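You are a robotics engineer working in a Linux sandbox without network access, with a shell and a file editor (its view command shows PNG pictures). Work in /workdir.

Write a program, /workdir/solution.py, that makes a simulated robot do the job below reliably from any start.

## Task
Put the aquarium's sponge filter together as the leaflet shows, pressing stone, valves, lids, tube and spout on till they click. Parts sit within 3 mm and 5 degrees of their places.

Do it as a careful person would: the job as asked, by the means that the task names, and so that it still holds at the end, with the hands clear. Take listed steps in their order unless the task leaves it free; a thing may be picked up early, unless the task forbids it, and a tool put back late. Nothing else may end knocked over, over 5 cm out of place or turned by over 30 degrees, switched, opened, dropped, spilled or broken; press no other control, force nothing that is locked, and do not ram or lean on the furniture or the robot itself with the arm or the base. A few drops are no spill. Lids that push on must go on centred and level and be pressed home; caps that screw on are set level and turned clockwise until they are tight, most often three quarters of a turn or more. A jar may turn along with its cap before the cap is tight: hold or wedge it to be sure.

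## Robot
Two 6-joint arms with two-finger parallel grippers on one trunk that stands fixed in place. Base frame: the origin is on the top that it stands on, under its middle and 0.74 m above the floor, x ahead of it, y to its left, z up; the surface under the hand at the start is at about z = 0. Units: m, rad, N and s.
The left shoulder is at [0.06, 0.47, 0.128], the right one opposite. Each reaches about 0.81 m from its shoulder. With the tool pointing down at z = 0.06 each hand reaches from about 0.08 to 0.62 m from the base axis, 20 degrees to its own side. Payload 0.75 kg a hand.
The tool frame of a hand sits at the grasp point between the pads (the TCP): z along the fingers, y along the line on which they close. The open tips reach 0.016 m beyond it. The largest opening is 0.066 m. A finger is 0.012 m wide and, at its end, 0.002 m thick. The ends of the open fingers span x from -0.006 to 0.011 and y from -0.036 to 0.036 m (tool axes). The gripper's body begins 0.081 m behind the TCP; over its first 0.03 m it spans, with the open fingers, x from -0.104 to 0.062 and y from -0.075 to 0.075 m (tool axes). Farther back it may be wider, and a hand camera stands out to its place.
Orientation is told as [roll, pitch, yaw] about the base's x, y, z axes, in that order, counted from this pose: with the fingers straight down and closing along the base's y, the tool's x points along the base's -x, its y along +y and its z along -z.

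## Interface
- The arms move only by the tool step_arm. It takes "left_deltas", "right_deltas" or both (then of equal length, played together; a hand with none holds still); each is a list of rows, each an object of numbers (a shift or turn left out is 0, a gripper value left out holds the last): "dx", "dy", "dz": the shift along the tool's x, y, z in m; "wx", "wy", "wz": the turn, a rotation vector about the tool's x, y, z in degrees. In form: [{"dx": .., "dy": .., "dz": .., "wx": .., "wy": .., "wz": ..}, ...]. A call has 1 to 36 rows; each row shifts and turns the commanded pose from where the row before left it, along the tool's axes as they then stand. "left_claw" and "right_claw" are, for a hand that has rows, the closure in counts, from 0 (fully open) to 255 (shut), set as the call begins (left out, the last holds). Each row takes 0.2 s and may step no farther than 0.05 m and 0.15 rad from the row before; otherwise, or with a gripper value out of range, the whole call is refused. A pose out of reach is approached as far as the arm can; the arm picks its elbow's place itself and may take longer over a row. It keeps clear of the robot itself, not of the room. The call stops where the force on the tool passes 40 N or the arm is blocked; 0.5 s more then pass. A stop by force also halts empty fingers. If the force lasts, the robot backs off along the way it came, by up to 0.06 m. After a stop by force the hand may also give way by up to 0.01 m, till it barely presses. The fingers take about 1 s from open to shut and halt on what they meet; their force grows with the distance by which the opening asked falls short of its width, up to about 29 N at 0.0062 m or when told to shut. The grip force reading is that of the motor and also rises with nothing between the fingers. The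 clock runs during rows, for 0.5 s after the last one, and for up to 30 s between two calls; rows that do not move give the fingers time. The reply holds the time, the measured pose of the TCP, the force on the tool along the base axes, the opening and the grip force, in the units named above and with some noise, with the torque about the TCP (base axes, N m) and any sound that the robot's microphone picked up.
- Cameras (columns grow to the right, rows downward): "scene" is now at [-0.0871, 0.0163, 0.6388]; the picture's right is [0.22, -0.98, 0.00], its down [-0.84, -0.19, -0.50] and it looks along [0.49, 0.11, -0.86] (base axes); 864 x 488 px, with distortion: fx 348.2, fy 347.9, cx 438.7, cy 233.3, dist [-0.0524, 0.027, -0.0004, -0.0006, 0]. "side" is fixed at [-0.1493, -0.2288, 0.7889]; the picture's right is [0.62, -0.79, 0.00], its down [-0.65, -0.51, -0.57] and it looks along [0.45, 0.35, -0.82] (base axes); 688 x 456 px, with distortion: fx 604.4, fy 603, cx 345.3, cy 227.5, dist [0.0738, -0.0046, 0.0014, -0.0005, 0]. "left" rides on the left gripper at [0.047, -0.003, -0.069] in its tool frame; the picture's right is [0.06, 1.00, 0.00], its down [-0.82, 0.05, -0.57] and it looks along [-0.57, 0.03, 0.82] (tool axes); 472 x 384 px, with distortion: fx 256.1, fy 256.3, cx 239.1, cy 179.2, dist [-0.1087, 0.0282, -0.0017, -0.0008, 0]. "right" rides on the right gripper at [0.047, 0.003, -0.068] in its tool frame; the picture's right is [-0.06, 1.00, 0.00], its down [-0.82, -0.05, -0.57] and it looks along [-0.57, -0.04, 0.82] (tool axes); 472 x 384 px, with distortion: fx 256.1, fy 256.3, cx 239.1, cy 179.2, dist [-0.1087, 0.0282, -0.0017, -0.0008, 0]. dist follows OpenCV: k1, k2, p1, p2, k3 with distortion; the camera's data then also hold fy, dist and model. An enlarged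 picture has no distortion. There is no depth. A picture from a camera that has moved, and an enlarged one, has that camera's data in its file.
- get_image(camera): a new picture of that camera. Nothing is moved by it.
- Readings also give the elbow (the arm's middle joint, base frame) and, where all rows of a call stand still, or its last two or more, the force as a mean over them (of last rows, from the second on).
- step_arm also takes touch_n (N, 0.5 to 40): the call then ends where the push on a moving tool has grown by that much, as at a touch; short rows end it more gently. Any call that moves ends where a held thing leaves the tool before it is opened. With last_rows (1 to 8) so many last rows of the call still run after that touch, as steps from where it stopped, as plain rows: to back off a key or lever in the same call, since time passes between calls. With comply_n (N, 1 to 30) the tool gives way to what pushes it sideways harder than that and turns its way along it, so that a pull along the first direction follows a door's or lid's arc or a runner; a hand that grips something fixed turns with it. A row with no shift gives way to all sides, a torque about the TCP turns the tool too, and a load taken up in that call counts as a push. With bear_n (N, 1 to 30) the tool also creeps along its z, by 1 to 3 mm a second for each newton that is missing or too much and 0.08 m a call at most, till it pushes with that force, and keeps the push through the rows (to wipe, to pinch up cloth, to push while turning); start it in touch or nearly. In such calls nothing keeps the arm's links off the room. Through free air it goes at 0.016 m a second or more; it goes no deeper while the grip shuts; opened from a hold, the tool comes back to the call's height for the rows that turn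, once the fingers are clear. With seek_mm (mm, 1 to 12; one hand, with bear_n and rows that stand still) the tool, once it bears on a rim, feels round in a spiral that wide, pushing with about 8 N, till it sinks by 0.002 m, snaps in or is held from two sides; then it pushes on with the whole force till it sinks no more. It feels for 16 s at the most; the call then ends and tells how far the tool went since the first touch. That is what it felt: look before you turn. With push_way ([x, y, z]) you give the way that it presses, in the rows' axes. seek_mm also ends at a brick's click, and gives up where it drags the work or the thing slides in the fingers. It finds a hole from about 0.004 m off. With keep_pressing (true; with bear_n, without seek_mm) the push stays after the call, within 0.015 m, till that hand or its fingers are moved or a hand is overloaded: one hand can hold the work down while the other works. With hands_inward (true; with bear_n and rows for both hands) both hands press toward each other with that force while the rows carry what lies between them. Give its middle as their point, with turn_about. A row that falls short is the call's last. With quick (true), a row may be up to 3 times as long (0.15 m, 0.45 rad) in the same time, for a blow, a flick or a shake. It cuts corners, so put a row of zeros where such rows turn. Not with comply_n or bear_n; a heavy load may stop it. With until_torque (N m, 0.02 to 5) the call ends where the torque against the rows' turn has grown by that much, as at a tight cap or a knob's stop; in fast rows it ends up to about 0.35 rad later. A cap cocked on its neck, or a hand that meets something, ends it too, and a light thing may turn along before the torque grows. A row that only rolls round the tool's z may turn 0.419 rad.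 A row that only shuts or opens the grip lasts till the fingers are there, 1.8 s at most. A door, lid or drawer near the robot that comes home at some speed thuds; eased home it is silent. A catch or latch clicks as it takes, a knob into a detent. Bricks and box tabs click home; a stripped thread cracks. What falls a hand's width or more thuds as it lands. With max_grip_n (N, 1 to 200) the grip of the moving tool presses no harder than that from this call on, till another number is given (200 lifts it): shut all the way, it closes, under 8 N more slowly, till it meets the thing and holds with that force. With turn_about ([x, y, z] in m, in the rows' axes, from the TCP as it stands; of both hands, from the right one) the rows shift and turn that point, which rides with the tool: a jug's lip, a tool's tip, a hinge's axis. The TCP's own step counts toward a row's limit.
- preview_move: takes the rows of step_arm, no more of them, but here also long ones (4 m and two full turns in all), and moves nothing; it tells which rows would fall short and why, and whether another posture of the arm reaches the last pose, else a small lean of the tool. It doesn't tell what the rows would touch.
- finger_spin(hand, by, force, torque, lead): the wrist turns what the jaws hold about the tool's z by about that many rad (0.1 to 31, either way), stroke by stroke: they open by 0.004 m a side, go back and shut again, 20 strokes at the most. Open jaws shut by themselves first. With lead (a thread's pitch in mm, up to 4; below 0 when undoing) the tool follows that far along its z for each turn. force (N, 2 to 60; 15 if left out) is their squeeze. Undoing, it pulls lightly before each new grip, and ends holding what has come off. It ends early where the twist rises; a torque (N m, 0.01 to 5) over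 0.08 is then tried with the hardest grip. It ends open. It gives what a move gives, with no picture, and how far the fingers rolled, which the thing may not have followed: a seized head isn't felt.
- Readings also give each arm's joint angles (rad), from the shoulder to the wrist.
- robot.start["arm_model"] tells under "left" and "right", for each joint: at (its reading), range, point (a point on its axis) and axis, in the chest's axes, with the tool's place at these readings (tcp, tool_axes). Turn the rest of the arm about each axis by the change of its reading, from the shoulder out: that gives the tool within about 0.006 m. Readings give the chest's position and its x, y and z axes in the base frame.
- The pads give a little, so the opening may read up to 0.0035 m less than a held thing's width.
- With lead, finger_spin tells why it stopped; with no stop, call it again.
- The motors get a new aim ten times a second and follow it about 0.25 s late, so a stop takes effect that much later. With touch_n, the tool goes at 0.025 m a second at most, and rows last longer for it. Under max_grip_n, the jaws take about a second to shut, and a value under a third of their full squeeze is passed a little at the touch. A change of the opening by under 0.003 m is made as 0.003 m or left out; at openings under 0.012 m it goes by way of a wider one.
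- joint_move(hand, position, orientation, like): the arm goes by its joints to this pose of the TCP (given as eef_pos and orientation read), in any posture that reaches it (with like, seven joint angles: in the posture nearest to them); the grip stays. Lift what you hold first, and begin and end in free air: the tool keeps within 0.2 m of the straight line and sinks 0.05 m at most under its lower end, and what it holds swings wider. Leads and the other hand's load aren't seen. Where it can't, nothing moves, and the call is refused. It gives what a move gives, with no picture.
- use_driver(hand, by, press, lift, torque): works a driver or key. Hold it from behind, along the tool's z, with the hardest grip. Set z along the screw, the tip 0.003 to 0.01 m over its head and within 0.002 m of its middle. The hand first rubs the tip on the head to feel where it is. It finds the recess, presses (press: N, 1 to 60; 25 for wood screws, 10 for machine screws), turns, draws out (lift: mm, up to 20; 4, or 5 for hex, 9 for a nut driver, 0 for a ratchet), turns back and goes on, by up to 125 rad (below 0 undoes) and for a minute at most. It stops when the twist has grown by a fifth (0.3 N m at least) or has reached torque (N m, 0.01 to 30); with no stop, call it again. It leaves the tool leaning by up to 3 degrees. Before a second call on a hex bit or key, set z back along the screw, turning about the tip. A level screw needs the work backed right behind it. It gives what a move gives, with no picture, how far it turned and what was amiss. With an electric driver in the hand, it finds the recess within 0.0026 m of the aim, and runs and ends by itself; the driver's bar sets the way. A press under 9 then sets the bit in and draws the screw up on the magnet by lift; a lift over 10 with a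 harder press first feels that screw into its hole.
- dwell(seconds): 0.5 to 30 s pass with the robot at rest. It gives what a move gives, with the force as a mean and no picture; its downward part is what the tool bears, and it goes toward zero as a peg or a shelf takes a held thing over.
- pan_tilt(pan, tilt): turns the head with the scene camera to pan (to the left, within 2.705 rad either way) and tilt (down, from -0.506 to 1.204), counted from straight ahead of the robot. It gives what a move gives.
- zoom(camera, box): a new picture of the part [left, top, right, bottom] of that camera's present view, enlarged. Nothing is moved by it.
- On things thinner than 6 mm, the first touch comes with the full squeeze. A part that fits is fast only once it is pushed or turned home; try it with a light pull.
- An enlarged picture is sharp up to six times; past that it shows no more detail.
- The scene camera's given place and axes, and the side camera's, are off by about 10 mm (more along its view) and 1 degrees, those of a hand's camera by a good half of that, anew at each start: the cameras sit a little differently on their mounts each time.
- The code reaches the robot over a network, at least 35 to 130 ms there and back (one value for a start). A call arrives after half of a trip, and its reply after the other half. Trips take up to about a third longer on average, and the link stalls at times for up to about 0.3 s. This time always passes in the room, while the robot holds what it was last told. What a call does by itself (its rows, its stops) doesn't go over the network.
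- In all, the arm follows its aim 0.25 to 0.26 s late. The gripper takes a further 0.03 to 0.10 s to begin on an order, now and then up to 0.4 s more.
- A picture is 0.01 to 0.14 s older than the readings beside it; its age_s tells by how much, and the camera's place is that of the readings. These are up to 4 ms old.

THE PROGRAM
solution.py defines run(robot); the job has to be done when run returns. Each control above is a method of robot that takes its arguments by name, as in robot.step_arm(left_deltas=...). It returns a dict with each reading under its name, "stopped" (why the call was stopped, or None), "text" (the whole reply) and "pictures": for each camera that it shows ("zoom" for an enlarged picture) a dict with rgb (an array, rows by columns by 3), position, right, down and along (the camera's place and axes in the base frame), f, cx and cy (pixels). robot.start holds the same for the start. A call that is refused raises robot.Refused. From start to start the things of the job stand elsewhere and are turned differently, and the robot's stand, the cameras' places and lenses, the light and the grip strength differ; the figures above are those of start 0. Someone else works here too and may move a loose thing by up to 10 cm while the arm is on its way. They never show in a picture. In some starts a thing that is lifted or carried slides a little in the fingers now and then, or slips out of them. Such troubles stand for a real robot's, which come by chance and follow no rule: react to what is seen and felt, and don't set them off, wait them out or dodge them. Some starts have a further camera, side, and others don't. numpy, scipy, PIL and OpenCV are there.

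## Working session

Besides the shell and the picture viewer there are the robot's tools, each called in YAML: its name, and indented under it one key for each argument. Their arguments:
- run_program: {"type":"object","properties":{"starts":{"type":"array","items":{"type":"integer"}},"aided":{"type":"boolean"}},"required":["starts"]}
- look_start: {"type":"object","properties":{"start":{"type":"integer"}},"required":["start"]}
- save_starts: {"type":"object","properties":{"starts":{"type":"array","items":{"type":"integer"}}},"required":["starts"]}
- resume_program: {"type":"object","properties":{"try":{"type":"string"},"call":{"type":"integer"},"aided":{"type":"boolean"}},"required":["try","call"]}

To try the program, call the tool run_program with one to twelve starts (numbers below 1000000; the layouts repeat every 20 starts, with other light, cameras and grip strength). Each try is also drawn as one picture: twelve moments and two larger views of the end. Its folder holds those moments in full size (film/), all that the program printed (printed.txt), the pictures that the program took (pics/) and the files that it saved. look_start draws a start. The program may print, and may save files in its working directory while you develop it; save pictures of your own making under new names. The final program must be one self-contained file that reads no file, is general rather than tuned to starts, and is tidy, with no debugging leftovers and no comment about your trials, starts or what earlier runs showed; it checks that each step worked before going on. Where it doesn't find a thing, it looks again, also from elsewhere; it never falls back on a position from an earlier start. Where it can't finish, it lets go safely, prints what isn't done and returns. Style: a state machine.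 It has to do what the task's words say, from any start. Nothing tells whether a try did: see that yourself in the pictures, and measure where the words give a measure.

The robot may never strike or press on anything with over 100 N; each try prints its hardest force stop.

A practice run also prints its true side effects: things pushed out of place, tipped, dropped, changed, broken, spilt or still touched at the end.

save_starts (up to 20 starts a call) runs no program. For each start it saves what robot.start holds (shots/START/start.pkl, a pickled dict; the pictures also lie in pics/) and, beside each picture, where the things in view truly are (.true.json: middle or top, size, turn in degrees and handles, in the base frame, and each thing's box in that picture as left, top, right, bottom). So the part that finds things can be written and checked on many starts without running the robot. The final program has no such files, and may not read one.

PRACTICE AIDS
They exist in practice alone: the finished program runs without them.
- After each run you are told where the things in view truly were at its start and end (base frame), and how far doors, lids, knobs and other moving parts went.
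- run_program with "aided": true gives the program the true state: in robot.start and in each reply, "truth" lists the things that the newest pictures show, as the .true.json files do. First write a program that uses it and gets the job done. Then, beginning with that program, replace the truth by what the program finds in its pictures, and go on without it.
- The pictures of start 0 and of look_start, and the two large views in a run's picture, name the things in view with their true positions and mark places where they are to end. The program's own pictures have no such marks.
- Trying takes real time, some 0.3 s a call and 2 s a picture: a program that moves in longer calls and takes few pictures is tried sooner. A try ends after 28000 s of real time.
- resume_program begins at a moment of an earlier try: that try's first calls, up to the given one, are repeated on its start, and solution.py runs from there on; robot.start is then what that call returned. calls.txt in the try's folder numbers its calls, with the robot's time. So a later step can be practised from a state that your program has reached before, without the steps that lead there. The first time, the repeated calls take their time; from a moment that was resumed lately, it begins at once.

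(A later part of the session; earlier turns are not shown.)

```bash
cd /workdir; cat src/10_geometry.py src/20_shape.py src/25_parts.py src/26_kinds.py
```

```text
import functools
import itertools

import cv2
import numpy as np
from scipy.linalg import block_diag
from scipy.spatial import ConvexHull
from scipy.spatial.transform import Rotation

MM = 0.001
DEG = np.pi / 180
UP = np.array([0.0, 0.0, 1.0])
TOOL_DOWN = np.diag([-1.0, 1.0, -1.0])


# ---------------------------------------------------------------------------
# Rigid frames (4 x 4 matrices)
# ---------------------------------------------------------------------------

def turn(vector):
    return cv2.Rodrigues(np.asarray(vector, float))[0]


def turn_vector(matrix):
    return Rotation.from_matrix(matrix).as_rotvec()


def frame(position=(0, 0, 0), axes=None):
    out = np.eye(4)
    out[:3, 3] = position
    if axes is not None:
        out[:3, :3] = axes
    return out


def upright(position, yaw=0.0):
    return frame(position, turn(yaw * UP))


def inverse(pose):
    return frame(-pose[:3, :3].T @ pose[:3, 3], pose[:3, :3].T)


def carry(pose, points):
    return np.asarray(points, float) @ pose[:3, :3].T + pose[:3, 3]


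def nudged(pose, twist):
    """The pose shifted by twist[:3] and turned about its own origin by twist[3:]."""
    return frame(pose[:3, 3] + twist[:3], turn(twist[3:]) @ pose[:3, :3])


def twist_between(start, end):
    return np.r_[end[:3, 3] - start[:3, 3], turn_vector(end[:3, :3] @ start[:3, :3].T)]


def unit(vectors):
    return vectors / (np.linalg.norm(vectors, axis=-1, keepdims=True) + 1e-12)


def wrap(angle):
    return (angle + np.pi) % (2 * np.pi) - np.pi


def yaw_of(pose):
    return np.arctan2(pose[1, 0] - pose[0, 1], pose[0, 0] + pose[1, 1])


def tilt_of(pose):
    return np.arccos(np.clip(pose[2, 2], -1, 1))


def shortest_turn(start, end):
    """The rotation matrix that takes one unit vector to another."""
    axis = np.cross(start, end)
    return turn(unit(axis) * np.arctan2(np.linalg.norm(axis), start @ end))


def lever(arm):
    """The matrix that tells a twist about one point as a twist about a point `arm` farther on."""
    out = np.eye(6)
    out[:3, 3:] = np.cross(arm, np.eye(3))
    return out


def both(axes):
    """The rotation applied to both halves of a twist."""
    return block_diag(axes, axes)


def scatter(shifts, turns):
    """A covariance from standard deviations in millimetres and degrees."""
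    return np.diag(np.r_[np.ones(3) * shifts * MM, np.ones(3) * turns * DEG] ** 2)


def raised(pose, height):
    return frame(height * UP) @ pose


def swung(pose, axes, pivot):
    """The pose turned by the rotation matrix about a point."""
    return frame(pivot - axes @ pivot, axes) @ pose


def across(axis):
    """Two unit vectors square to the axis and to each other."""
    first = unit(np.cross([0.0, 1.0, 0.0] if abs(axis[1]) < 0.9 else UP, axis))
    return first, np.cross(axis, first)


# ---------------------------------------------------------------------------
# Shapes: edges to match in pictures, and solids that hide them
# ---------------------------------------------------------------------------

class Shape:
    """A rigid thing in its own frame. The building methods take millimetres."""

    SKIN = 0.12 * MM

    def __init__(self, spacing=1.5):
        self.spacing = spacing * MM
        self.points = np.zeros((0, 3))
        self.tangents = np.zeros((0, 3))
        self.barrels = []   # (start, end, radius): round sides, outlined anew for each viewpoint
        self.tubes = []     # (start, end, radius, bore)
        self.hulls = []     # rows of (normal, offset) of a convex solid
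        self.lumps = []     # corner points that enclose each solid

    def _add(self, points, tangents):
        self.points = np.vstack([self.points, points])
        self.tangents = np.vstack([self.tangents, unit(tangents)])

    def line(self, start, end):
        start, end = np.multiply(start, MM), np.multiply(end, MM)
        count = max(2, int(round(np.linalg.norm(end - start) / self.spacing)))
        share = (np.arange(count)[:, None] + 0.5) / count
        self._add(start + share * (end - start), np.tile(end - start, (count, 1)))

    def circle(self, centre, radius, axis=UP, flutes=0, depth=0.0):
        """A circle, or a scalloped one whose notches lie `depth` inside the radius."""
        count = 6 * flutes or max(12, int(2 * np.pi * radius * MM / self.spacing))
        first, second = across(np.asarray(axis, float))

        def at(angle):
            reach = radius - depth * (1 - np.abs(np.cos(flutes * angle / 2)))
            ring = np.cos(angle)[:, None] * first + np.sin(angle)[:, None] * second
            return (np.asarray(centre) + reach[:, None] * ring) * MM

        angles = (np.arange(count) + 0.5) * 2 * np.pi / count
        self._add(at(angles), at(angles + 1e-3) - at(angles))

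    def barrel(self, start, end, radius):
        start, end = np.array(start, float), np.array(end, float)
        self.barrels.append((start * MM, end * MM, radius * MM))
        self._enclose(start, end, radius)

    def cylinder(self, start, end, radius, bore=0.0, ends=(True, True), sides=True):
        start, end = np.array(start, float), np.array(end, float)
        self.tubes.append((start * MM, end * MM, radius * MM, bore * MM))
        if sides:
            self.barrel(start, end, radius)
        else:
            self._enclose(start, end, radius)
        for centre, drawn in zip((start, end), ends):
            if drawn:
                self.circle(centre, radius, unit(end - start))
        if bore and ends[1]:
            self.circle(end, bore, unit(end - start))

    def post(self, low, high, radius, bore=0.0, at=(0, 0), **options):
        self.cylinder((*at, low), (*at, high), radius, bore, **options)

    def bend(self, centre, start, end, radius):
        """A quarter turn of pipe about the centre, from one spoke to the other."""
        angles = np.linspace(0, np.pi / 2, 13)[:, None]
        spine = np.asarray(centre) + np.cos(angles) * start + np.sin(angles) * end
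        for first, second in zip(spine, spine[1:]):
            self.barrel(first, second, radius)
        for first, second in zip(spine[::3], spine[3::3]):
            self.tubes.append((first * MM, second * MM, (radius - 0.5) * MM, 0.0))

    def hull(self, corners):
        planes = ConvexHull(np.multiply(corners, MM)).equations
        self.hulls.append(np.unique(planes.round(7), axis=0))
        self.lumps.append(np.multiply(corners, MM))

    def _enclose(self, start, end, radius):
        angles = np.arange(12) * np.pi / 6
        ring = radius * np.c_[np.cos(angles), np.sin(angles)] @ across(unit(end - start))
        self.lumps.append(np.vstack([start + ring, end + ring]) * MM)

    def outline(self, eye):
        """Points and tangents of all edges, as seen from the eye (own frame)."""
        points, tangents = [self.points], [self.tangents]
        for start, end, radius in self.barrels:
            length = np.linalg.norm(end - start)
            axis = (end - start) / length
            toward = eye - start - axis * ((eye - start) @ axis)
            ratio = min(radius / (np.linalg.norm(toward) + 1e-9), 1.0)
            toward = unit(toward)
            count = max(1, int(round(length / self.spacing)))
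            spine = start + (np.arange(count)[:, None] + 0.5) / count * (end - start)
            for side in (-1, 1):
                aside = side * np.sqrt(1 - ratio ** 2) * np.cross(axis, toward)
                points.append(spine + radius * (ratio * toward + aside))
                tangents.append(np.tile(axis, (count, 1)))
        return np.vstack(points), np.vstack(tangents)

    def hides(self, eye, points, grow=-SKIN):
        """Which of the points (own frame) lie behind the solids, grown by so much."""
        rays = points - eye
        hidden = np.zeros(len(points), bool)
        for start, end, radius, bore in self.tubes:
            length = np.linalg.norm(end - start)
            axis = (end - start) / length
            height, rise = (eye - start) @ axis, rays @ axis + 1e-12
            low, high = (-grow - height) / rise, (length + grow - height) / rise
            flat_eye, flat_rays = eye - start - height * axis, rays - rise[:, None] * axis
            enter, leave = self._within(flat_eye, flat_rays, radius + grow)
            enter = np.maximum(np.maximum(enter, np.minimum(low, high)), 0)
            leave = np.minimum(np.minimum(leave, np.maximum(low, high)), 1)
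            blocked = enter < leave
            if bore:
                into, out_of = self._within(flat_eye, flat_rays, max(bore - grow, 0))
                blocked &= ~((into <= enter) & (leave <= out_of))
            hidden |= blocked
        for planes in self.hulls:
            pace = rays @ planes[:, :3].T + 1e-12
            crossing = (grow - planes[:, 3] - planes[:, :3] @ eye) / pace
            enter = np.where(pace < 0, crossing, 0).max(axis=1)
            leave = np.where(pace > 0, crossing, 1).min(axis=1)
            hidden |= np.maximum(enter, 0) < np.minimum(leave, 1)
        return hidden

    @staticmethod
    def _within(origin, rays, radius):
        """The stretch of each ray that lies within the radius of zero."""
        square = (rays * rays).sum(axis=1) + 1e-18
        middle = -(rays @ origin) / square
        spread = middle ** 2 - (origin @ origin - radius ** 2) / square
        half = np.where(spread > 0, np.sqrt(np.abs(spread)), -1.0)
        return middle - half, middle + half


# ---------------------------------------------------------------------------
# The filter's parts (millimetres; origin in the middle of the underside)
# ---------------------------------------------------------------------------

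CUP_OFFSET = 54.0
BARB_OFFSET = -33.1
TRAY_FLOOR = 4.0 * MM


def foot_shape():
    shape = Shape(2.5)
    length, width, height, round_off = 86.8, 41.8, 11.5, 3.2
    for level, side in itertools.product((round_off, height - round_off), (-1, 1)):
        shape.cylinder((-length, side * width, level), (length, side * width, level), round_off, ends=(0, 0))
        shape.cylinder((side * length, -width, level), (side * length, width, level), round_off, ends=(0, 0))
    core = np.array([length, width, height / 2 - round_off])
    shape.hull([np.multiply(corner, core + round_off * way) + (0, 0, height / 2)
                for corner in itertools.product((-1, 1), repeat=3) for way in np.eye(3)])
    for x in (-CUP_OFFSET, CUP_OFFSET):
        shape.post(height, 38, 23.8, 21.35, at=(x, 0))
        shape.circle((x, 0, height), 21.35)
    shape.post(height, 35.9, 17.0, 13.65)
    shape.post(height, 24.2, 13.65, ends=(0, 1), sides=False)
    shape.post(24.2, 33.9, 1.4)
    shape.post(height, 23.9, 7.0, at=(0, BARB_OFFSET))
    shape.post(23.9, 32.8, 2.45, at=(0, BARB_OFFSET))
    return shape


def tray_shape(rim):
    shape = Shape(5.0)
    for quarter in range(4):
        side = turn(quarter * np.pi / 2 * UP)
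        for reach, level in ((100.0, rim), (97.0, rim), (98.5, 0.5)):
            shape.line(side @ (-86, reach, level), side @ (86, reach, level))
        shape.hull([side @ (x, y, z) for x in (-90, 90) for y in (97.0, 98.5) for z in (0, rim)])
    return shape


def stone_shape():
    shape = Shape(1.0)
    shape.post(0.8, 29.2, 7.4, ends=(1, 0))
    shape.post(29.2, 30.0, 6.6, ends=(0, 1), sides=False)
    return shape


def air_valve_shape():
    shape = Shape(0.9)
    shape.post(0.5, 25.0, 6.85)
    shape.post(25.0, 32.5, 2.32, ends=(1, 0))
    shape.cylinder((0, -8.9, 16.2), (0, -11.9, 16.2), 4.85)
    shape.cylinder((0, -6.8, 16.2), (0, -8.9, 16.2), 1.95, ends=(0, 0))
    return shape


def check_valve_shape():
    shape = Shape(0.9)
    shape.post(0.5, 27.0, 6.85)
    shape.post(11.95, 16.25, 7.15)
    shape.post(27.0, 35.0, 2.5, ends=(1, 0))
    return shape


def ceramic_shape():
    shape = Shape(2.0)
    shape.post(1.5, 34.4, 19.95)
    shape.post(34.4, 36.0, 18.45, 5.85, ends=(0, 1), sides=False)
    return shape


def lid_shape():
    shape = Shape(2.0)
    shape.post(0.0, 21.1, 26.55)
    shape.post(21.1, 23.8, 20.0, ends=(0, 0), sides=False)
    shape.post(23.8, 88.0, 8.08, ends=(1, 0))
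    shape.post(88.0, 95.0, 5.0, ends=(0, 1), sides=False)
    return shape


def sponge_shape(flutes):
    shape = Shape(2.0)
    shape.post(0.0, 65.0, 23.6, 9.2, ends=(0, 0), sides=False)
    shape.barrel((0, 0, 0), (0, 0, 65), 25.7)
    shape.circle((0, 0, 0), 26.1, flutes=flutes, depth=2.15)
    shape.circle((0, 0, 65), 26.1, flutes=flutes, depth=2.15)
    shape.circle((0, 0, 65), 9.15, flutes=flutes, depth=0.65)
    return shape


def tube_shape():
    shape = Shape(2.0)
    shape.post(0.0, 140.0, 12.55)
    shape.circle((0, 0, 10.3), 12.55)
    shape.circle((0, 0, 16.0), 12.55)
    return shape


def spout_shape():
    shape = Shape(1.5)
    shape.post(0.0, 18.1, 15.0)
    shape.post(18.1, 25.9, 12.1, ends=(1, 0))
    shape.bend((0, -9.8, 25.9), np.array([0, 9.8, 0]), np.array([0, 0, 9.8]), 12.1)
    shape.cylinder((0, -9.8, 35.7), (0, -31.1, 35.7), 12.1, ends=(0, 1))
    return shape


def finger_shape(gap):
    """Both fingers in the tool's frame: the edges that the hand's camera sees, and their bulk."""
    shape = Shape(1.0)
    for side in (-1, 1):
        def spot(x, y, z):
            return x, side * (gap / MM / 2 + y), z

        near, far, outer = spot(8.95, 0.1, 15.84), spot(-0.83, 0, 15.5), spot(8.95, 1.8, 15.84)
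        back, inner = spot(13.6, 12.6, -8), spot(-13.84, 3.6, -20)
        for start, end in ((near, far), (near, outer), (outer, back), (far, inner)):
            shape.line(start, end)
        shape.hull([near, far, outer, spot(-0.83, 1.8, 15.5), spot(19.8, 27, -40), spot(19.8, 5.6, -40),
                    spot(-21.2, 5.6, -40), spot(-21.2, 27, -40)])
        shape.hull([spot(x, y, z) for x, z in ((17, -22), (25, -38), (25, -65), (-22, -65), (-15, -22))
                    for y in (4, 32)])
    return shape


class Kind:
    """A sort of thing: its shape, and how it is held (millimetres, newtons)."""

    def __init__(self, name, shape, hold=0.0, width=0.0, squeeze=200.0, period=0.0, facing=None, ledge=None):
        self.name, self.shape = name, shape
        self.hold = hold * MM        # height of the TCP over the underside
        self.width = width * MM      # between the pads
        self.squeeze = squeeze
        self.period = period * DEG   # turn after which it looks the same; 0 for a round thing
        self.facing = facing         # for a thing that has to point a certain way: the hand's best heading on it
        self.ledge = ledge           # where the fingertips can press it home: (y, z)
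        self.corners = np.vstack(shape.lumps)
        self.middle = (self.corners.min(axis=0) + self.corners.max(axis=0)) / 2
        self.extent = np.linalg.norm(self.corners - self.middle, axis=1).max()
        self.height = self.corners[:, 2].max()
        self.radius = np.linalg.norm(self.corners[:, :2], axis=1).max()


FOOT = Kind("foot", foot_shape(), period=360)
LOW_TRAY = Kind("small parts tray", tray_shape(12.0), period=90)
DEEP_TRAY = Kind("rinsing tray", tray_shape(22.0), period=90)
STONE = Kind("air stone", stone_shape(), hold=30, width=14, ledge=(0, 30))
AIR_VALVE = Kind("air valve", air_valve_shape(), hold=24, width=13, period=360, facing=90, ledge=(0, 25))
CHECK_VALVE = Kind("check valve", check_valve_shape(), hold=24, width=13, ledge=(0, 27))
CERAMIC = Kind("ceramic block", ceramic_shape(), hold=44, width=39)
LID = Kind("strainer lid", lid_shape(), hold=43, width=16, ledge=(0, 24))
BLACK_SPONGE = Kind("black sponge", sponge_shape(8), hold=56, width=50, squeeze=8, period=45)
BLUE_SPONGE = Kind("blue sponge", sponge_shape(12), hold=56, width=50, squeeze=8, period=30)
TUBE = Kind("lift tube", tube_shape(), hold=112, width=24, ledge=(0, 140))
SPOUT = Kind("spout", spout_shape(), hold=22, width=30, period=360, facing=-90, ledge=(-9, 48))


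class Step:
    """One part of the leaflet and its place on the foot (millimetres).

    `travel` is its way from the rim of the close fit down to its seat, `depth` its way from
    where it could first touch anything.
    """

    def __init__(self, kind, seat, travel, depth=None, host=None, clicks=True):
        self.kind, self.host, self.clicks = kind, host, clicks
        self.seat = frame(np.multiply(seat, MM))
        self.travel, self.depth = travel * MM, (depth or travel) * MM
        self.part = None
        self.done = False


def leaflet():
    """The steps in their order. Knob and outlet point along the foot's -y, as their own -y do."""
    stone = Step(STONE, (0, 0, 26), 8)
    air_valve = Step(AIR_VALVE, (0, BARB_OFFSET, 24), 9)
    check_valve = Step(CHECK_VALVE, (0, BARB_OFFSET, 50), 8, host=air_valve)
    sides = (-CUP_OFFSET, CUP_OFFSET)
    ceramics = [Step(CERAMIC, (x, 0, 12), 26, clicks=False) for x in sides]
    lids = [Step(LID, (x, 0, 30), 8, 18) for x in sides]
    sponges = [Step(kind, (x, 0, 53), 70, 72, lid, clicks=False)
               for kind, x, lid in zip((BLACK_SPONGE, BLUE_SPONGE), sides, lids)]
    tube = Step(TUBE, (0, 0, 24), 12, 32)
    spout = Step(SPOUT, (0, 0, 150), 14, host=tube)
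    return [stone, air_valve, check_valve, *ceramics, *lids, *sponges, tube, spout]
```

```bash
cd /workdir; cat src/30_picture.py src/40_chart.py
```

```text
# ---------------------------------------------------------------------------
# Pictures, and fitting a shape's edges to them
# ---------------------------------------------------------------------------

class Picture:
    """An undistorted picture and the pose of its camera."""

    BINS = 8
    CHANNELS = np.array([[0.3, 0.4, 0.3], [1.0, -1.0, 0.0], [0.35, 0.35, -0.7]], np.float32)

    def __init__(self, data, source=None):
        self.source = source
        self.rgb = np.ascontiguousarray(data["rgb"])
        self.size = np.array(self.rgb.shape[1::-1])
        self.focal = float(data["f"])
        self.centre = np.array([data["cx"], data["cy"]], float)
        axes = np.array([data["right"], data["down"], data["along"]], float).T
        self.pose = frame(data["position"], Rotation.from_matrix(axes).as_matrix())
        self.features = cv2.transform(self.rgb.astype(np.float32), self.CHANNELS)
        self._cache = {}

    @property
    def eye(self):
        return self.pose[:3, 3]

    def project(self, points):
        """Pixels and depths of the points."""
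        local = (np.asarray(points, float) - self.eye) @ self.pose[:3, :3]
        depth = np.maximum(local[..., 2], 1e-3)
        return self.centre + self.focal * local[..., :2] / depth[..., None], depth

    def rays(self, pixels):
        flat = (np.asarray(pixels, float) - self.centre) / self.focal
        return unit(np.concatenate([flat, np.ones_like(flat[..., :1])], axis=-1) @ self.pose[:3, :3].T)

    def on_level(self, pixels, height):
        rays = self.rays(pixels)
        return self.eye + rays * ((height - self.eye[2]) / rays[..., 2:])

    def contains(self, pixels, margin=3):
        return ((pixels >= margin) & (pixels <= self.size - 1 - margin)).all(axis=-1)

    def smoothed(self, blur):
        """The blurred colour channels, and the slope that the grain alone gives them."""
        if ("smooth", blur) not in self._cache:
            smooth = cv2.GaussianBlur(self.features, (0, 0), blur)
            slope = np.linalg.norm(smooth[::3, 2::3] - smooth[::3, :-2:3], axis=2) / 2
            self._cache["smooth", blur] = smooth, np.percentile(slope, 40) + 0.15 / blur
        return self._cache["smooth", blur]

    def edge_maps(self, shrink):
        """For each direction of the normal, how much of an edge lies near each (coarse) pixel."""
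        if ("edges", shrink) not in self._cache:
            smooth, grain = self.smoothed(1.0 if shrink < 3 else 2.0)
            gx = cv2.Sobel(smooth, cv2.CV_32F, 1, 0, scale=0.125)
            gy = cv2.Sobel(smooth, cv2.CV_32F, 0, 1, scale=0.125)
            xx, xy, yy = (gx * gx).sum(2), (gx * gy).sum(2), (gy * gy).sum(2)
            heading = 0.5 * np.arctan2(2 * xy, xx - yy)
            strength = (xx + yy) / (xx + yy + (5 * grain) ** 2)
            maps = []
            for index in range(self.BINS):
                fine = strength * np.cos(heading - np.float32(index * np.pi / self.BINS)) ** 8
                fine = cv2.blur(cv2.dilate(fine, np.ones((shrink | 1,) * 2, np.uint8)), (shrink | 1,) * 2)
                maps.append(fine[::shrink, ::shrink])
            self._cache["edges", shrink] = np.array(maps)
        return self._cache["edges", shrink]

    def edge_peaks(self, pixels, normals, reach, blur):
        """Offsets (pixels) and strengths (0 to 1) of the edges met along each normal."""
        smooth, grain = self.smoothed(blur)
        pitch = blur / 2
        steps = np.arange(-int(reach / pitch) - 3, int(reach / pitch) + 4) * pitch
        tangents = normals[:, ::-1] * [-1, 1]
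        profile = 0
        for aside in (-1.5, 0, 1.5):
            spots = (pixels + aside * tangents)[:, None] + steps[:, None] * normals[:, None]
            profile = profile + cv2.remap(smooth, spots.astype(np.float32), None, cv2.INTER_LINEAR,
                                          borderMode=cv2.BORDER_REPLICATE)
        slope = np.linalg.norm(profile[:, 2:] - profile[:, :-2], axis=2) / (6 * pitch)
        before, middle, after = slope[:, :-2], slope[:, 1:-1], slope[:, 2:]
        bend = np.minimum(before - 2 * middle + after, -1e-6)
        offsets = steps[2:-2] + pitch * np.clip(0.5 * (before - after) / bend, -0.5, 0.5)
        peak = (middle > before) & (middle >= after)
        return offsets, peak * middle ** 2 / (middle ** 2 + (4 * grain) ** 2)


class EdgeSamples:
    """The visible edge points of a posed shape in one picture."""

    def __init__(self, shape, pose, picture, blockers=()):
        own_eye = carry(inverse(pose), picture.eye)
        points, tangents = shape.outline(own_eye)
        world = carry(pose, points)
        pixels, depth = picture.project(world)
        keep = picture.contains(pixels) & (depth > 0.015)
        keep[keep] = ~shape.hides(own_eye, points[keep])
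        keep[keep] = ~blocked(blockers, picture.eye, world[keep])
        ahead = picture.project(world + 1e-4 * tangents @ pose[:3, :3].T)[0] - pixels
        keep &= np.linalg.norm(ahead, axis=1) > 1.5e-5 * picture.focal / depth
        self.picture, self.kept = picture, keep
        self.world, self.pixels, self.depth = world[keep], pixels[keep], depth[keep]
        self.normals = unit(ahead[keep])[:, ::-1] * [-1, 1]
        self.scale = picture.focal / self.depth
        lean = -((self.pixels - picture.centre) * self.normals).sum(axis=1) / picture.focal
        self.push = np.c_[self.normals, lean] @ picture.pose[:3, :3].T
        self.jacobian = np.c_[self.push, np.cross(self.world - pose[:3, 3], self.push)]

    def __len__(self):
        return len(self.pixels)

    def peaks(self, reach):
        """Edges near each point: offsets (metres at the point's depth) and strengths."""
        span = reach * np.median(self.scale)
        blur = 1.0 if span < 10 else 2.0
        offsets, strengths = self.picture.edge_peaks(self.pixels, self.normals, span, blur)
        best = np.argsort(-strengths, axis=1)[:, :5]
        return (np.take_along_axis(offsets, best, 1) / self.scale[:, None],
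                np.take_along_axis(strengths, best, 1))


def blocked(blockers, eye, points):
    """Which points are hidden by any of the (shape, pose, margin) blockers."""
    hidden = np.zeros(len(points), bool)
    for shape, pose, margin in blockers:
        back = inverse(pose)
        hidden |= shape.hides(carry(back, eye), carry(back, points), margin)
    return hidden


class Fit:
    """A pose, its covariance, and the share of the visible edges that the pictures bear out."""

    def __init__(self, pose, covariance, support=0.0, count=0, surprise=0.0):
        self.pose, self.covariance = pose, covariance
        self.support, self.count, self.surprise = support, count, surprise

    @property
    def merit(self):
        return self.support - self.surprise / (4.0 * max(self.count, 30))

    @property
    def credible(self):
        return self.count >= 20 and self.support > 0.42 and self.surprise < 45


def match_edges(offsets, strengths, expected, width):
    """The most credible edge for each point: its offset and its weight."""
    credit = strengths * np.exp(-0.5 * ((offsets - expected[:, None]) / width[:, None]) ** 2)
    best = credit.argmax(axis=1)[:, None]
    return np.take_along_axis(offsets, best, 1)[:, 0], np.take_along_axis(credit, best, 1)[:, 0]


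def refine(shape, pose, prior, spread, pictures, blockers=(), widths=(1.2, 0.7, 0.4, 0.25, 0.2)):
    """Move the pose till the shape's edges lie on the pictures' edges.

    `prior` and `spread` are the pose expected and its covariance; `widths` are the
    distances (mm) over which edges attract, from pass to pass.
    """
    firmness = np.linalg.inv(spread)
    fit = Fit(pose, spread)
    for width in widths:
        parts = [s for s in (EdgeSamples(shape, pose, p, blockers) for p in pictures) if len(s) > 3]
        if not parts:
            return Fit(pose, spread)
        ranges = [np.maximum(width * MM, 0.8 / s.scale) for s in parts]
        found = [s.peaks(3 * np.median(r)) for s, r in zip(parts, ranges)]
        offsets, strengths = np.vstack([f[0] for f in found]), np.vstack([f[1] for f in found])
        jacobian, ranges = np.vstack([s.jacobian for s in parts]), np.concatenate(ranges)
        moved, step = twist_between(prior, pose), np.zeros(6)
        for _ in range(6):
            seen, credit = match_edges(offsets, strengths, jacobian @ step, ranges)
            weighted = jacobian.T * (credit / (2 * ranges) ** 2)
            information = weighted @ jacobian + firmness
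            step = np.linalg.solve(information, weighted @ seen - firmness @ moved)
        pose = nudged(pose, step)
        moved = twist_between(prior, pose)
        fit = Fit(pose, np.linalg.inv(information), credit.mean(), len(credit), moved @ firmness @ moved)
    return fit


def shift_scores(maps, layers, pixels, radius):
    """The mean of maps[layer] at the pixels, for each shift within the radius."""
    size = 2 * radius + 1
    padded = np.pad(maps, ((0, 0), (radius, radius), (radius, radius)))
    columns, rows = np.clip(np.round(pixels).astype(int), 0, np.array(maps.shape[:0:-1]) - 1).T
    total = np.zeros((size, size), np.float32)
    for layer, row, column in zip(layers, rows, columns):
        total += padded[layer, row:row + size, column:column + size]
    return total / max(len(rows), 1)


def summits(scores, count, apart):
    """Rows and columns of the highest separate peaks."""
    peak = scores >= cv2.dilate(scores, np.ones((2 * apart + 1,) * 2, np.uint8))
    rows, columns = np.nonzero(peak & (scores > 0))
    order = np.argsort(-scores[rows, columns])[:count]
    return list(zip(rows[order], columns[order]))


def slide(shape, poses, picture, blockers, reach, count=3, grain=1.0 * MM):
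    """Swing each pose about the camera to where its edges match; the best few results."""
    results = []
    for pose in poses:
        samples = EdgeSamples(shape, pose, picture, blockers)
        if len(samples) < 10:
            continue
        scale = np.median(samples.scale)
        shrink = int(np.clip(round(grain * scale), 1, 6))
        radius = max(2, int(reach * scale / shrink))
        heading = np.arctan2(samples.normals[:, 1], samples.normals[:, 0])
        layers = np.round(heading / np.pi * Picture.BINS).astype(int) % Picture.BINS
        scores = shift_scores(picture.edge_maps(shrink), layers, samples.pixels / shrink, radius)
        middle = samples.pixels.mean(axis=0)
        for row, column in summits(scores, count, 2):
            shift = (np.array([column, row]) - radius) * shrink
            swing = shortest_turn(picture.rays(middle), picture.rays(middle + shift))
            results.append((scores[row, column], swung(pose, swing, picture.eye)))
    results.sort(key=lambda result: -result[0])
    return [pose for _, pose in results[:count]]


# ---------------------------------------------------------------------------
# The chart: one Kalman filter over the things' poses and the cameras' errors
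# ---------------------------------------------------------------------------

class Chart:
    def __init__(self):
        self.covariance = np.zeros((0, 0))
        self.members = []
        self.things = []

    def enrol(self, member, spread):
        member.slot = slice(len(self.covariance), len(self.covariance) + 6)
        self.members.append(member)
        self.covariance = block_diag(self.covariance, spread)

    def forget(self, member, spread, keep=0.0):
        """Blend what is known of the member's six numbers into a fresh spread."""
        self.covariance[member.slot] *= keep
        self.covariance[:, member.slot] *= keep
        self.loosen(member, (1 - keep ** 2) * spread)

    def loosen(self, member, spread):
        self.covariance[member.slot, member.slot] += spread

    def columns(self, member, block):
        out = np.zeros((6, len(self.covariance)))
        out[:, member.slot] = block
        return out

    def blockers(self, thing, picture):
        """The other solids that stand near the line of sight to the thing."""
        found = picture.source.own_blockers()
        aim = thing.middle - picture.eye
        for other in self.things:
            if other is not thing and other.known:
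                toward = other.middle - picture.eye
                apart = np.arccos(np.clip(unit(aim) @ unit(toward), -1, 1))
                spans = thing.kind.extent / np.linalg.norm(aim) + other.kind.extent / np.linalg.norm(toward)
                if apart < 1.2 * spans:
                    joined = other.root is thing.root
                    found.append((other.kind.shape, other.pose, (-0.3 if joined else 0.5) * MM))
        return found

    def expectation(self, thing, picture):
        """How the errors move the thing in the picture, and the covariance that this gives."""
        origin = thing.pose[:3, 3]
        moves = thing.sensitivity(origin) - picture.source.sensitivity(origin)
        sight = thing.middle - picture.eye
        noise = scatter(0.12, 0.12 * MM / thing.kind.extent / DEG)
        noise[:3, :3] += np.outer(sight, sight) * 0.003 ** 2
        return moves, moves @ self.covariance @ moves.T + noise

    def match(self, thing, pictures):
        """The best fit of the thing near where the chart has it. The pictures share one viewpoint."""
        for picture in pictures:
            picture.pose = picture.source.camera
        picture, shape, prior = pictures[0], thing.kind.shape, thing.pose
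        spread = self.expectation(thing, picture)[1]
        blockers = self.blockers(thing, picture)
        sight = thing.middle - picture.eye
        along, sideways = unit(sight), np.array(across(unit(sight)))
        at_middle = (lever(thing.middle - prior[:3, 3]) @ spread @ lever(thing.middle - prior[:3, 3]).T)[:3, :3]
        reach = 3 * np.sqrt(np.linalg.eigvalsh(sideways @ at_middle @ sideways.T)[-1])
        depth = np.sqrt(along @ at_middle @ along)
        depths = (0, -1.4 * depth, 1.4 * depth) if depth > 0.02 * np.linalg.norm(sight) else (0,)
        spin = np.sqrt(prior[:3, 2] @ spread[3:, 3:] @ prior[:3, 2])
        pitch = min(2.5 * MM / thing.kind.radius, thing.kind.period / 3)
        turns = int(min(2 * spin, thing.kind.period / 2) / pitch) if pitch else 0
        trials = [frame(shift * along) @ prior @ upright((0, 0, 0), index * pitch)
                  for shift in depths for index in range(-turns, turns + 1)]
        guesses = [prior] + slide(shape, trials, picture, blockers, reach + 2 * MM, min(2 * len(trials), 5))
        rough = [refine(shape, guess, prior, spread, pictures, blockers, (1.6, 1.0, 0.5)) for guess in guesses]
        best = max(rough, key=lambda fit: fit.merit)
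        return refine(shape, best.pose, prior, spread, pictures, blockers, (0.4, 0.25, 0.2))

    def absorb(self, thing, picture, fit):
        moves, spread = self.expectation(thing, picture)
        gain = np.linalg.solve(spread, moves @ self.covariance).T
        correction = gain @ twist_between(thing.pose, fit.pose)
        self.covariance -= gain @ (spread - fit.covariance) @ gain.T
        self.covariance = (self.covariance + self.covariance.T) / 2
        for member in self.members:
            member.correct(correction[member.slot])

    def observe(self, thing, pictures, slack=None):
        """Find the thing in the pictures and learn from it; if need be, with so much more slack."""
        fit = self.match(thing, pictures)
        if slack is not None and (fit.support < 0.6 or fit.surprise > 20):
            before = self.covariance.copy()
            self.loosen(thing, slack)
            wider = self.match(thing, pictures)
            if wider.credible and wider.merit > fit.merit + 0.04:
                fit = wider
            else:
                self.covariance = before
        if fit.credible:
            self.absorb(thing, pictures[0], fit)
        return fit.credible


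class Drift:
    """An unknown small twist between a reading and the truth."""

    def __init__(self, chart, spread):
        self.twist, self.spread = np.zeros(6), spread
        chart.enrol(self, spread)

    def correct(self, twist):
        self.twist = self.twist + twist


class Thing:
    """A thing that lies loose (no carrier), sits in a hand or sits on the foot."""

    def __init__(self, chart, kind):
        self.chart, self.kind = chart, kind
        self.carrier, self.relative = None, np.eye(4)
        self.known = False
        chart.enrol(self, scatter(1, 1))
        chart.things.append(self)

    def put(self, pose, spread, carrier=None):
        """Set the pose anew; pose and spread are told in the carrier's frame."""
        self.carrier, self.relative, self.known = carrier, pose, True
        self.chart.forget(self, spread)

    def correct(self, twist):
        self.relative = nudged(self.relative, twist)

    @property
    def pose(self):
        return self.carrier.pose @ self.relative if self.carrier else self.relative

    @property
    def root(self):
        return self.carrier or self

    @property
    def middle(self):
        return carry(self.pose, self.kind.middle)

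    @property
    def corners(self):
        return carry(self.pose, self.kind.corners)

    def sensitivity(self, point):
        """How the chart's errors move a frame that is fixed to the thing at this point."""
        own = lever(point - self.pose[:3, 3])
        if not self.carrier:
            return self.chart.columns(self, own)
        return self.chart.columns(self, own @ both(self.carrier.pose[:3, :3])) + self.carrier.sensitivity(point)
```

```bash
cd /workdir; cat src/50_arm.py src/55_hand.py
```

```text
# ---------------------------------------------------------------------------
# The arm: kinematics and moves that allow for the joints' friction
# ---------------------------------------------------------------------------

class Kinematics:
    JOINTS = [0, 1, 3, 4, 5, 6]

    def __init__(self, start, side):
        model, chest = start["arm_model"][side], np.array(start["chest position"])
        self.home = np.array(model["at"])[self.JOINTS]
        self.limits = np.array(model["range"])[self.JOINTS]
        self.pivots = np.array(model["point"])[self.JOINTS] + chest
        self.axes = unit(np.array(model["axis"])[self.JOINTS])
        tool_axes = Rotation.from_matrix(np.array(model["tool_axes"]).T).as_matrix()
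        self.tool = frame(np.array(model["tcp"]) + chest, tool_axes)
        self.span = np.linalg.norm(self.pivots[[2, 4]] - self.pivots[[1, 2]], axis=1).sum()

    def forward(self, joints):
        """The tool's pose and its Jacobian."""
        chain, axes, pivots = np.eye(4), [], []
        for axis, pivot, angle in zip(self.axes, self.pivots, joints - self.home):
            axes.append(chain[:3, :3] @ axis)
            pivots.append(carry(chain, pivot))
            chain = chain @ swung(np.eye(4), turn(axis * angle), pivot)
        pose = chain @ self.tool
        return pose, np.vstack([np.cross(axes, pose[:3, 3] - pivots).T, np.array(axes).T])

    def solve(self, pose, near):
        """Joint angles for the pose, or None where it is out of reach."""
        joints = np.array(near, float)
        for _ in range(40):
            now, jacobian = self.forward(joints)
            error = twist_between(now, pose)
            if np.abs(error).max() < 1e-6:
                return joints
            step = np.linalg.solve(jacobian.T @ jacobian + 1e-7 * np.eye(6), jacobian.T @ error)
            joints += step * min(1.0, 0.4 / np.abs(step).max())
        return None

    def wrist(self, pose):
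        """The middle of the wrist, from the shoulder."""
        return carry(pose @ inverse(self.tool), self.pivots[4]) - self.pivots[1]

    def guess(self, pose):
        """Rough elbow-up joint angles for the pose."""
        wrist = self.wrist(pose)
        joints = np.array([np.arctan2(wrist[1], wrist[0]) * self.axes[0, 2], 0.0, 1.5, 0.0, 1.5, 0.0])
        roll = turn_vector(self.forward(joints)[0][:3, :3].T @ pose[:3, :3])[2]
        joints[5] = roll * (self.axes[5] @ self.tool[:3, 2])
        return joints

    def posture(self, pose, stretch=0.98):
        """Elbow-up joint angles for the pose, clear of the joints' limits; or None."""
        if not 0.17 < np.linalg.norm(self.wrist(pose)) < stretch * self.span:
            return None
        joints = self.solve(pose, self.guess(pose))
        if joints is None:
            return None
        joints[5] = wrap(joints[5])
        inside = (joints > self.limits[:, 0] + 0.05) & (joints < self.limits[:, 1] - 0.05)
        return joints if inside.all() and abs(joints[3]) < 1.2 and joints[4] > 0.25 else None


class Arm:
    """One arm, in the coordinates of its readings."""

    FRICTION = np.array([4.2, 8.8, 7.3, 3.2, 3.0, 4.0]) * 1e-3   # by how much each joint lags, rad
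    STIFFNESS = np.array([43, 265, 227, 10.4, 37, 10.4])         # N m a rad
    WIDEST = 0.066

    def __init__(self, robot, side):
        self.robot, self.side = robot, side
        self.kinematics = Kinematics(robot.start, side)
        self.lead = np.zeros(6)
        self.clicks = 0
        self.note(robot.start)

    def note(self, reply):
        """Take over the readings of a reply."""
        side = self.side
        axes = Rotation.from_euler("xyz", reply[side + "_orientation"]).as_matrix() @ TOOL_DOWN
        self.stand_at(frame(reply[side + "_eef_pos"], axes), np.array(reply[side + "_joint angles"])[Kinematics.JOINTS])
        self.gap = reply[side + "_finger_gap"]
        self.force = np.array(reply[side + "_ft_force"])
        self.stopped = reply["stopped"]
        self.clicks += "snap" in reply["text"] or "click" in reply["text"]
        self.reply = reply

    def stand_at(self, reading, near):
        solved = self.kinematics.solve(reading, near)
        joints = solved if solved is not None and np.abs(solved - near).max() < 0.02 else near
        self.reading, self.joints = reading, joints

    def call(self, rows, gap=None, **options):
        options[self.side + "_deltas"] = rows
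        if gap is not None:
            options[self.side + "_claw"] = int(round(255 * np.clip(1 - gap / self.WIDEST, 0, 1)))
        self.note(self.robot.step_arm(**options))

    def rows(self, start, end):
        """Rows from one set of commanded joint angles to the next."""
        step = inverse(self.kinematics.forward(start)[0]) @ self.kinematics.forward(end)[0]
        shift, swing = step[:3, 3], turn_vector(step[:3, :3])
        if np.linalg.norm(shift) > 0.049 or np.linalg.norm(swing) > 0.148:
            return self.rows(start, (start + end) / 2) + self.rows((start + end) / 2, end)
        return [dict(zip(("dx", "dy", "dz", "wx", "wy", "wz"), map(float, np.r_[shift, swing / DEG])))]

    def line(self, start, end, stride):
        """Joint angles along a straight path between two sets of joint angles."""
        def unrolled(joints):
            return self.kinematics.forward(np.r_[joints[:5], 0.0])[0]

        first = unrolled(start)
        twist = twist_between(first, unrolled(end))
        swing = abs(end[5] - start[5]) + np.linalg.norm(twist[3:])
        count = int(max(1, np.ceil(np.linalg.norm(twist[:3]) / stride), np.ceil(swing / 0.135)))
        path = []
        for share in np.arange(1, count) / count:
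            blend = start + share * (end - start)
            joints = self.kinematics.solve(nudged(first, share * twist), np.r_[blend[:5], 0.0])
            usable = joints is not None and np.abs(joints[:5] - blend[:5]).max() < 0.8
            path.append(np.r_[joints[:5], joints[5] + blend[5]] if usable else blend)
        return path + [end]

    def drive(self, aims, rest=1, loaded=False, **options):
        """Command the joint angles one after the other. False if the call was stopped."""
        before, stages = self.joints, [self.joints + self.lead, *aims]
        self.call([row for pair in zip(stages, stages[1:]) for row in self.rows(*pair)] + [{}] * rest, **options)
        self.lead = np.zeros(6) if self.stopped else aims[-1] - self.joints
        if not loaded:
            moved = self.joints - before
            slid = np.clip((np.abs(moved) - 1.5e-3) / 4e-3, 0, 0.4) * (np.sign(moved) == np.sign(self.lead))
            self.lead += slid * (np.sign(moved) * self.FRICTION - self.lead)
            self.lead = np.clip(self.lead, -self.FRICTION - 1e-3, self.FRICTION + 1e-3)
        return not self.stopped

    def follow(self, path, rest=1, **options):
        """Move through the joint angles, leading each joint by its friction. False if stopped."""
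        for first in range(0, len(path), 22):
            lead, before, aims = self.lead, self.joints, []
            for joints in path[first:first + 22]:
                change = joints - before
                lead = lead + np.clip(np.abs(change) / 6e-4, 0, 1) * (np.sign(change) * self.FRICTION - lead)
                aims.append(joints + lead)
                before = joints
            if not self.drive(aims, rest, **options):
                return False
        return True

    def jog(self, change, loaded=False):
        """Turn some joints a little while the others rest in the middle of their play."""
        aim = self.joints + np.sign(change) * self.FRICTION
        return self.drive([aim + change / 2, aim + change], loaded=loaded)

    def shoulder_dip(self, joints, depth):
        """The turn of the shoulder alone that lowers the tool so far: the steadiest way down."""
        return np.eye(6)[1] * -depth / self.kinematics.forward(joints)[1][2, 1]

    def bear(self, joints, force, rows=2):
        """Aim at the joint angles, and past them by what it takes to press straight down so hard."""
        pose, jacobian = self.kinematics.forward(joints)
        sinking = np.linalg.solve(jacobian, np.r_[-UP, 0, 0, 0])
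        to_wrist = self.kinematics.wrist(pose) + self.kinematics.pivots[1] - pose[:3, 3]
        torques = (lever(to_wrist) @ jacobian)[2] * -force
        drag = np.clip(sinking, -1, 1) * self.FRICTION * (0, 1, 1, 0, 0.6, 0) * (force > 0)
        aim = joints + drag + torques / self.STIFFNESS
        return self.drive(np.linspace(self.joints + self.lead, aim, rows + 1)[1:], loaded=True)

    def trim(self, goal, point, give):
        """Work a point of the tool to where the goal's joint angles put it, moving as few of
        the sticky joints as will do. `give` is the twist that is good enough."""
        target, weights = self.kinematics.forward(goal)[0] @ frame(point), 1 / np.asarray(give)
        for _ in range(14):
            now, jacobian = self.kinematics.forward(self.joints)
            error = weights * twist_between(now @ frame(point), target)
            if np.linalg.norm(error[:2]) < 1 and np.abs(error[2:]).max() < 1:
                return True
            jacobian = weights[:, None] * (lever(now[:3, :3] @ point) @ jacobian)
            options = []
            for chosen in itertools.islice(itertools.product((False, True), repeat=6), 1, None):
                change, chosen = np.zeros(6), np.array(chosen)
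                used = jacobian[:, chosen]
                change[chosen] = np.linalg.solve(used.T @ used + 1e2 * np.eye(chosen.sum()), used.T @ error)
                cost = np.sum((jacobian @ change - error) ** 2) + np.sum((used * 0.7e-3) ** 2)
                options.append((cost, change))
            if not self.jog(min(options, key=lambda option: option[0])[1]):
                break
        return False


# ---------------------------------------------------------------------------
# The cameras, and the hands in the chart's coordinates
# ---------------------------------------------------------------------------

class Lens:
    """Takes enlarged pictures of given points with one of the robot's cameras."""

    def __init__(self, robot, name):
        self.robot, self.name = robot, name
        data = robot.start["pictures"][name]
        self.size = np.array(data["rgb"].shape[1::-1])
        self.focal, self.centre = data["f"], np.array([data["cx"], data["cy"]])
        self.bulge = data.get("dist", (0.0, 0.0))[:2]

    def frame_up(self, camera, points, margin):
        """The box of the camera's view that holds the points, with a margin in metres."""
        local = carry(inverse(camera), points)
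        depth = np.maximum(local[:, 2:], 0.02)
        flat = np.clip(local[:, :2] / depth, -1.3, 1.3)
        square = (flat ** 2).sum(axis=1, keepdims=True)
        pixels = self.centre + self.focal * flat * (1 + self.bulge[0] * square + self.bulge[1] * square ** 2)
        low = np.clip((pixels - self.focal * margin / depth).min(axis=0), 0, self.size)
        high = np.clip((pixels + self.focal * margin / depth).max(axis=0), 0, self.size)
        half = self.size * max(((high - low) / self.size).max(), 1 / 6) / 2
        middle = np.clip((low + high) / 2, half, self.size - half)
        return np.r_[middle - half, middle + half]

    def shoot(self, box, source):
        reply = self.robot.zoom(camera=self.name, box=[int(round(edge)) for edge in box])
        return Picture(reply["pictures"]["zoom"], source)


class Hand(Arm):
    """An arm with its camera. Its true pose is its reading plus three drifts: errors of the
    joints' zeros, a twist that turns with the waist, and one that belongs to the present posture."""

    MIDDLE_POSTURE = np.array([0.0, 0.1, 1.7, 0.0, 1.35, 0.0])

    def __init__(self, robot, side, chart):
        super().__init__(robot, side)
        self.chart, self.lens = chart, Lens(robot, side)
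        self.given_mount = inverse(self.reading) @ Picture(robot.start["pictures"][side]).pose
        self.mount = self.given_mount
        self.zeros = Drift(chart, np.diag((np.array([1, 1.2, 1.2, 3.5, 2, 3.5]) * DEG) ** 2))
        self.steady, self.local = Drift(chart, scatter(7, 1.5)), Drift(chart, scatter(1.6, 0.5))
        self.middle_shifts = self.kinematics.forward(self.MIDDLE_POSTURE)[1] * np.c_[[1, 1, 1, 0, 0, 0]]
        self.last_look = self.reading

    def drift_effects(self, joints):
        """How the joints' zeros, and how the other two drifts, move the tool in this posture."""
        waist = both(turn(self.kinematics.axes[0] * joints[0]))
        return self.kinematics.forward(joints)[1] - waist @ self.middle_shifts, waist

    def drift(self, joints):
        by_zeros, waist = self.drift_effects(joints)
        return by_zeros @ self.zeros.twist + waist @ (self.steady.twist + self.local.twist)

    def pose_at(self, joints):
        return nudged(self.kinematics.forward(joints)[0], self.drift(joints))

    @property
    def pose(self):
        return nudged(self.reading, self.drift(self.joints))

    @property
    def camera(self):
        return self.pose @ self.mount

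    def sensitivity(self, point):
        by_zeros, waist = (lever(point - self.pose[:3, 3]) @ part for part in self.drift_effects(self.joints))
        columns = self.chart.columns
        return columns(self.zeros, by_zeros) + columns(self.steady, waist) + columns(self.local, waist)

    def own_blockers(self):
        return [(finger_shape(self.gap), self.pose, 0.8 * MM)]

    def calibrate(self):
        """Find how the camera really sits on the hand, from the open fingers' edges."""
        fingers = finger_shape(self.gap)
        fingers.hulls = []
        picture = self.lens.shoot(self.lens.frame_up(self.given_mount, fingers.points, 10 * MM), self)
        picture.pose = self.given_mount
        trials = [frame(picture.eye * (1 - scale)) for scale in (0.86, 0.93, 1.0, 1.07, 1.14)]
        fits = [refine(fingers, guess, np.eye(4), scatter(5, 0.5), [picture], (), (2, 1.5, 1, 0.7, 0.5, 0.3, 0.2))
                for guess in slide(fingers, trials, picture, (), 18 * MM, 5)]
        best = max(fits, key=lambda fit: fit.merit, default=None)
        if best is None or best.support < 0.7:
            return False
        self.mount = inverse(best.pose) @ self.given_mount
        return True

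    def look(self, points, margin):
        """An enlarged picture of the points."""
        picture = self.lens.shoot(self.lens.frame_up(self.camera, points, margin), self)
        self.stand_at(picture.pose @ inverse(self.given_mount), self.joints)
        change = twist_between(self.last_look, self.reading)
        keep = np.exp(-np.linalg.norm(change / [0.3, 0.3, 0.3, 1.0, 1.0, 6.0]))
        self.chart.forget(self.local, self.local.spread, keep)
        self.local.twist = keep * self.local.twist
        self.last_look = self.reading
        picture.pose = self.camera
        return picture

    def solve(self, pose, near=None):
        """Joint angles that truly give the pose, in the same posture; or None."""
        joints = self.joints if near is None else near
        for _ in range(3):
            if joints is not None:
                joints = self.kinematics.solve(nudged(pose, -self.drift(joints)), joints)
        return joints

    def posture(self, pose, stretch=0.98):
        """Workable joint angles that truly give the pose; or None."""
        joints = self.kinematics.guess(pose)
        for _ in range(2):
            if joints is not None:
                joints = self.kinematics.posture(nudged(pose, -self.drift(joints)), stretch)
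        return joints

    def leaning_posture(self, pose, pivot):
        """Joint angles for the pose, leant about the pivot as far as the reach demands."""
        outward = unit((pivot - self.kinematics.pivots[0]) * (1, 1, 0))
        for lean in np.arange(0, 42, 3) * DEG:
            joints = self.posture(swung(pose, turn(lean * np.cross(outward, UP)), pivot), 0.985)
            if joints is not None:
                return joints
        return None

    def move(self, pose, stride=0.03, **options):
        """Go straight to a pose nearby, keeping the posture."""
        joints = self.solve(pose)
        return joints is not None and self.follow(self.line(self.joints, joints, stride), **options)

    def settle(self, pose, point=(0, 0, 0), sideways=0.6, upward=1.2, short=0.0):
        """Bring a point of the tool to its place in the pose, within so many millimetres;
        or to where a dip of the shoulder by `short` will take it there."""
        give = np.r_[np.array([sideways, sideways, upward]) * MM, np.array([0.9, 0.9, 1.2]) * DEG]
        joints = self.solve(pose)
        if joints is None:
            return False
        return self.trim(joints - self.shoulder_dip(joints, short), np.asarray(point, float), give)
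```

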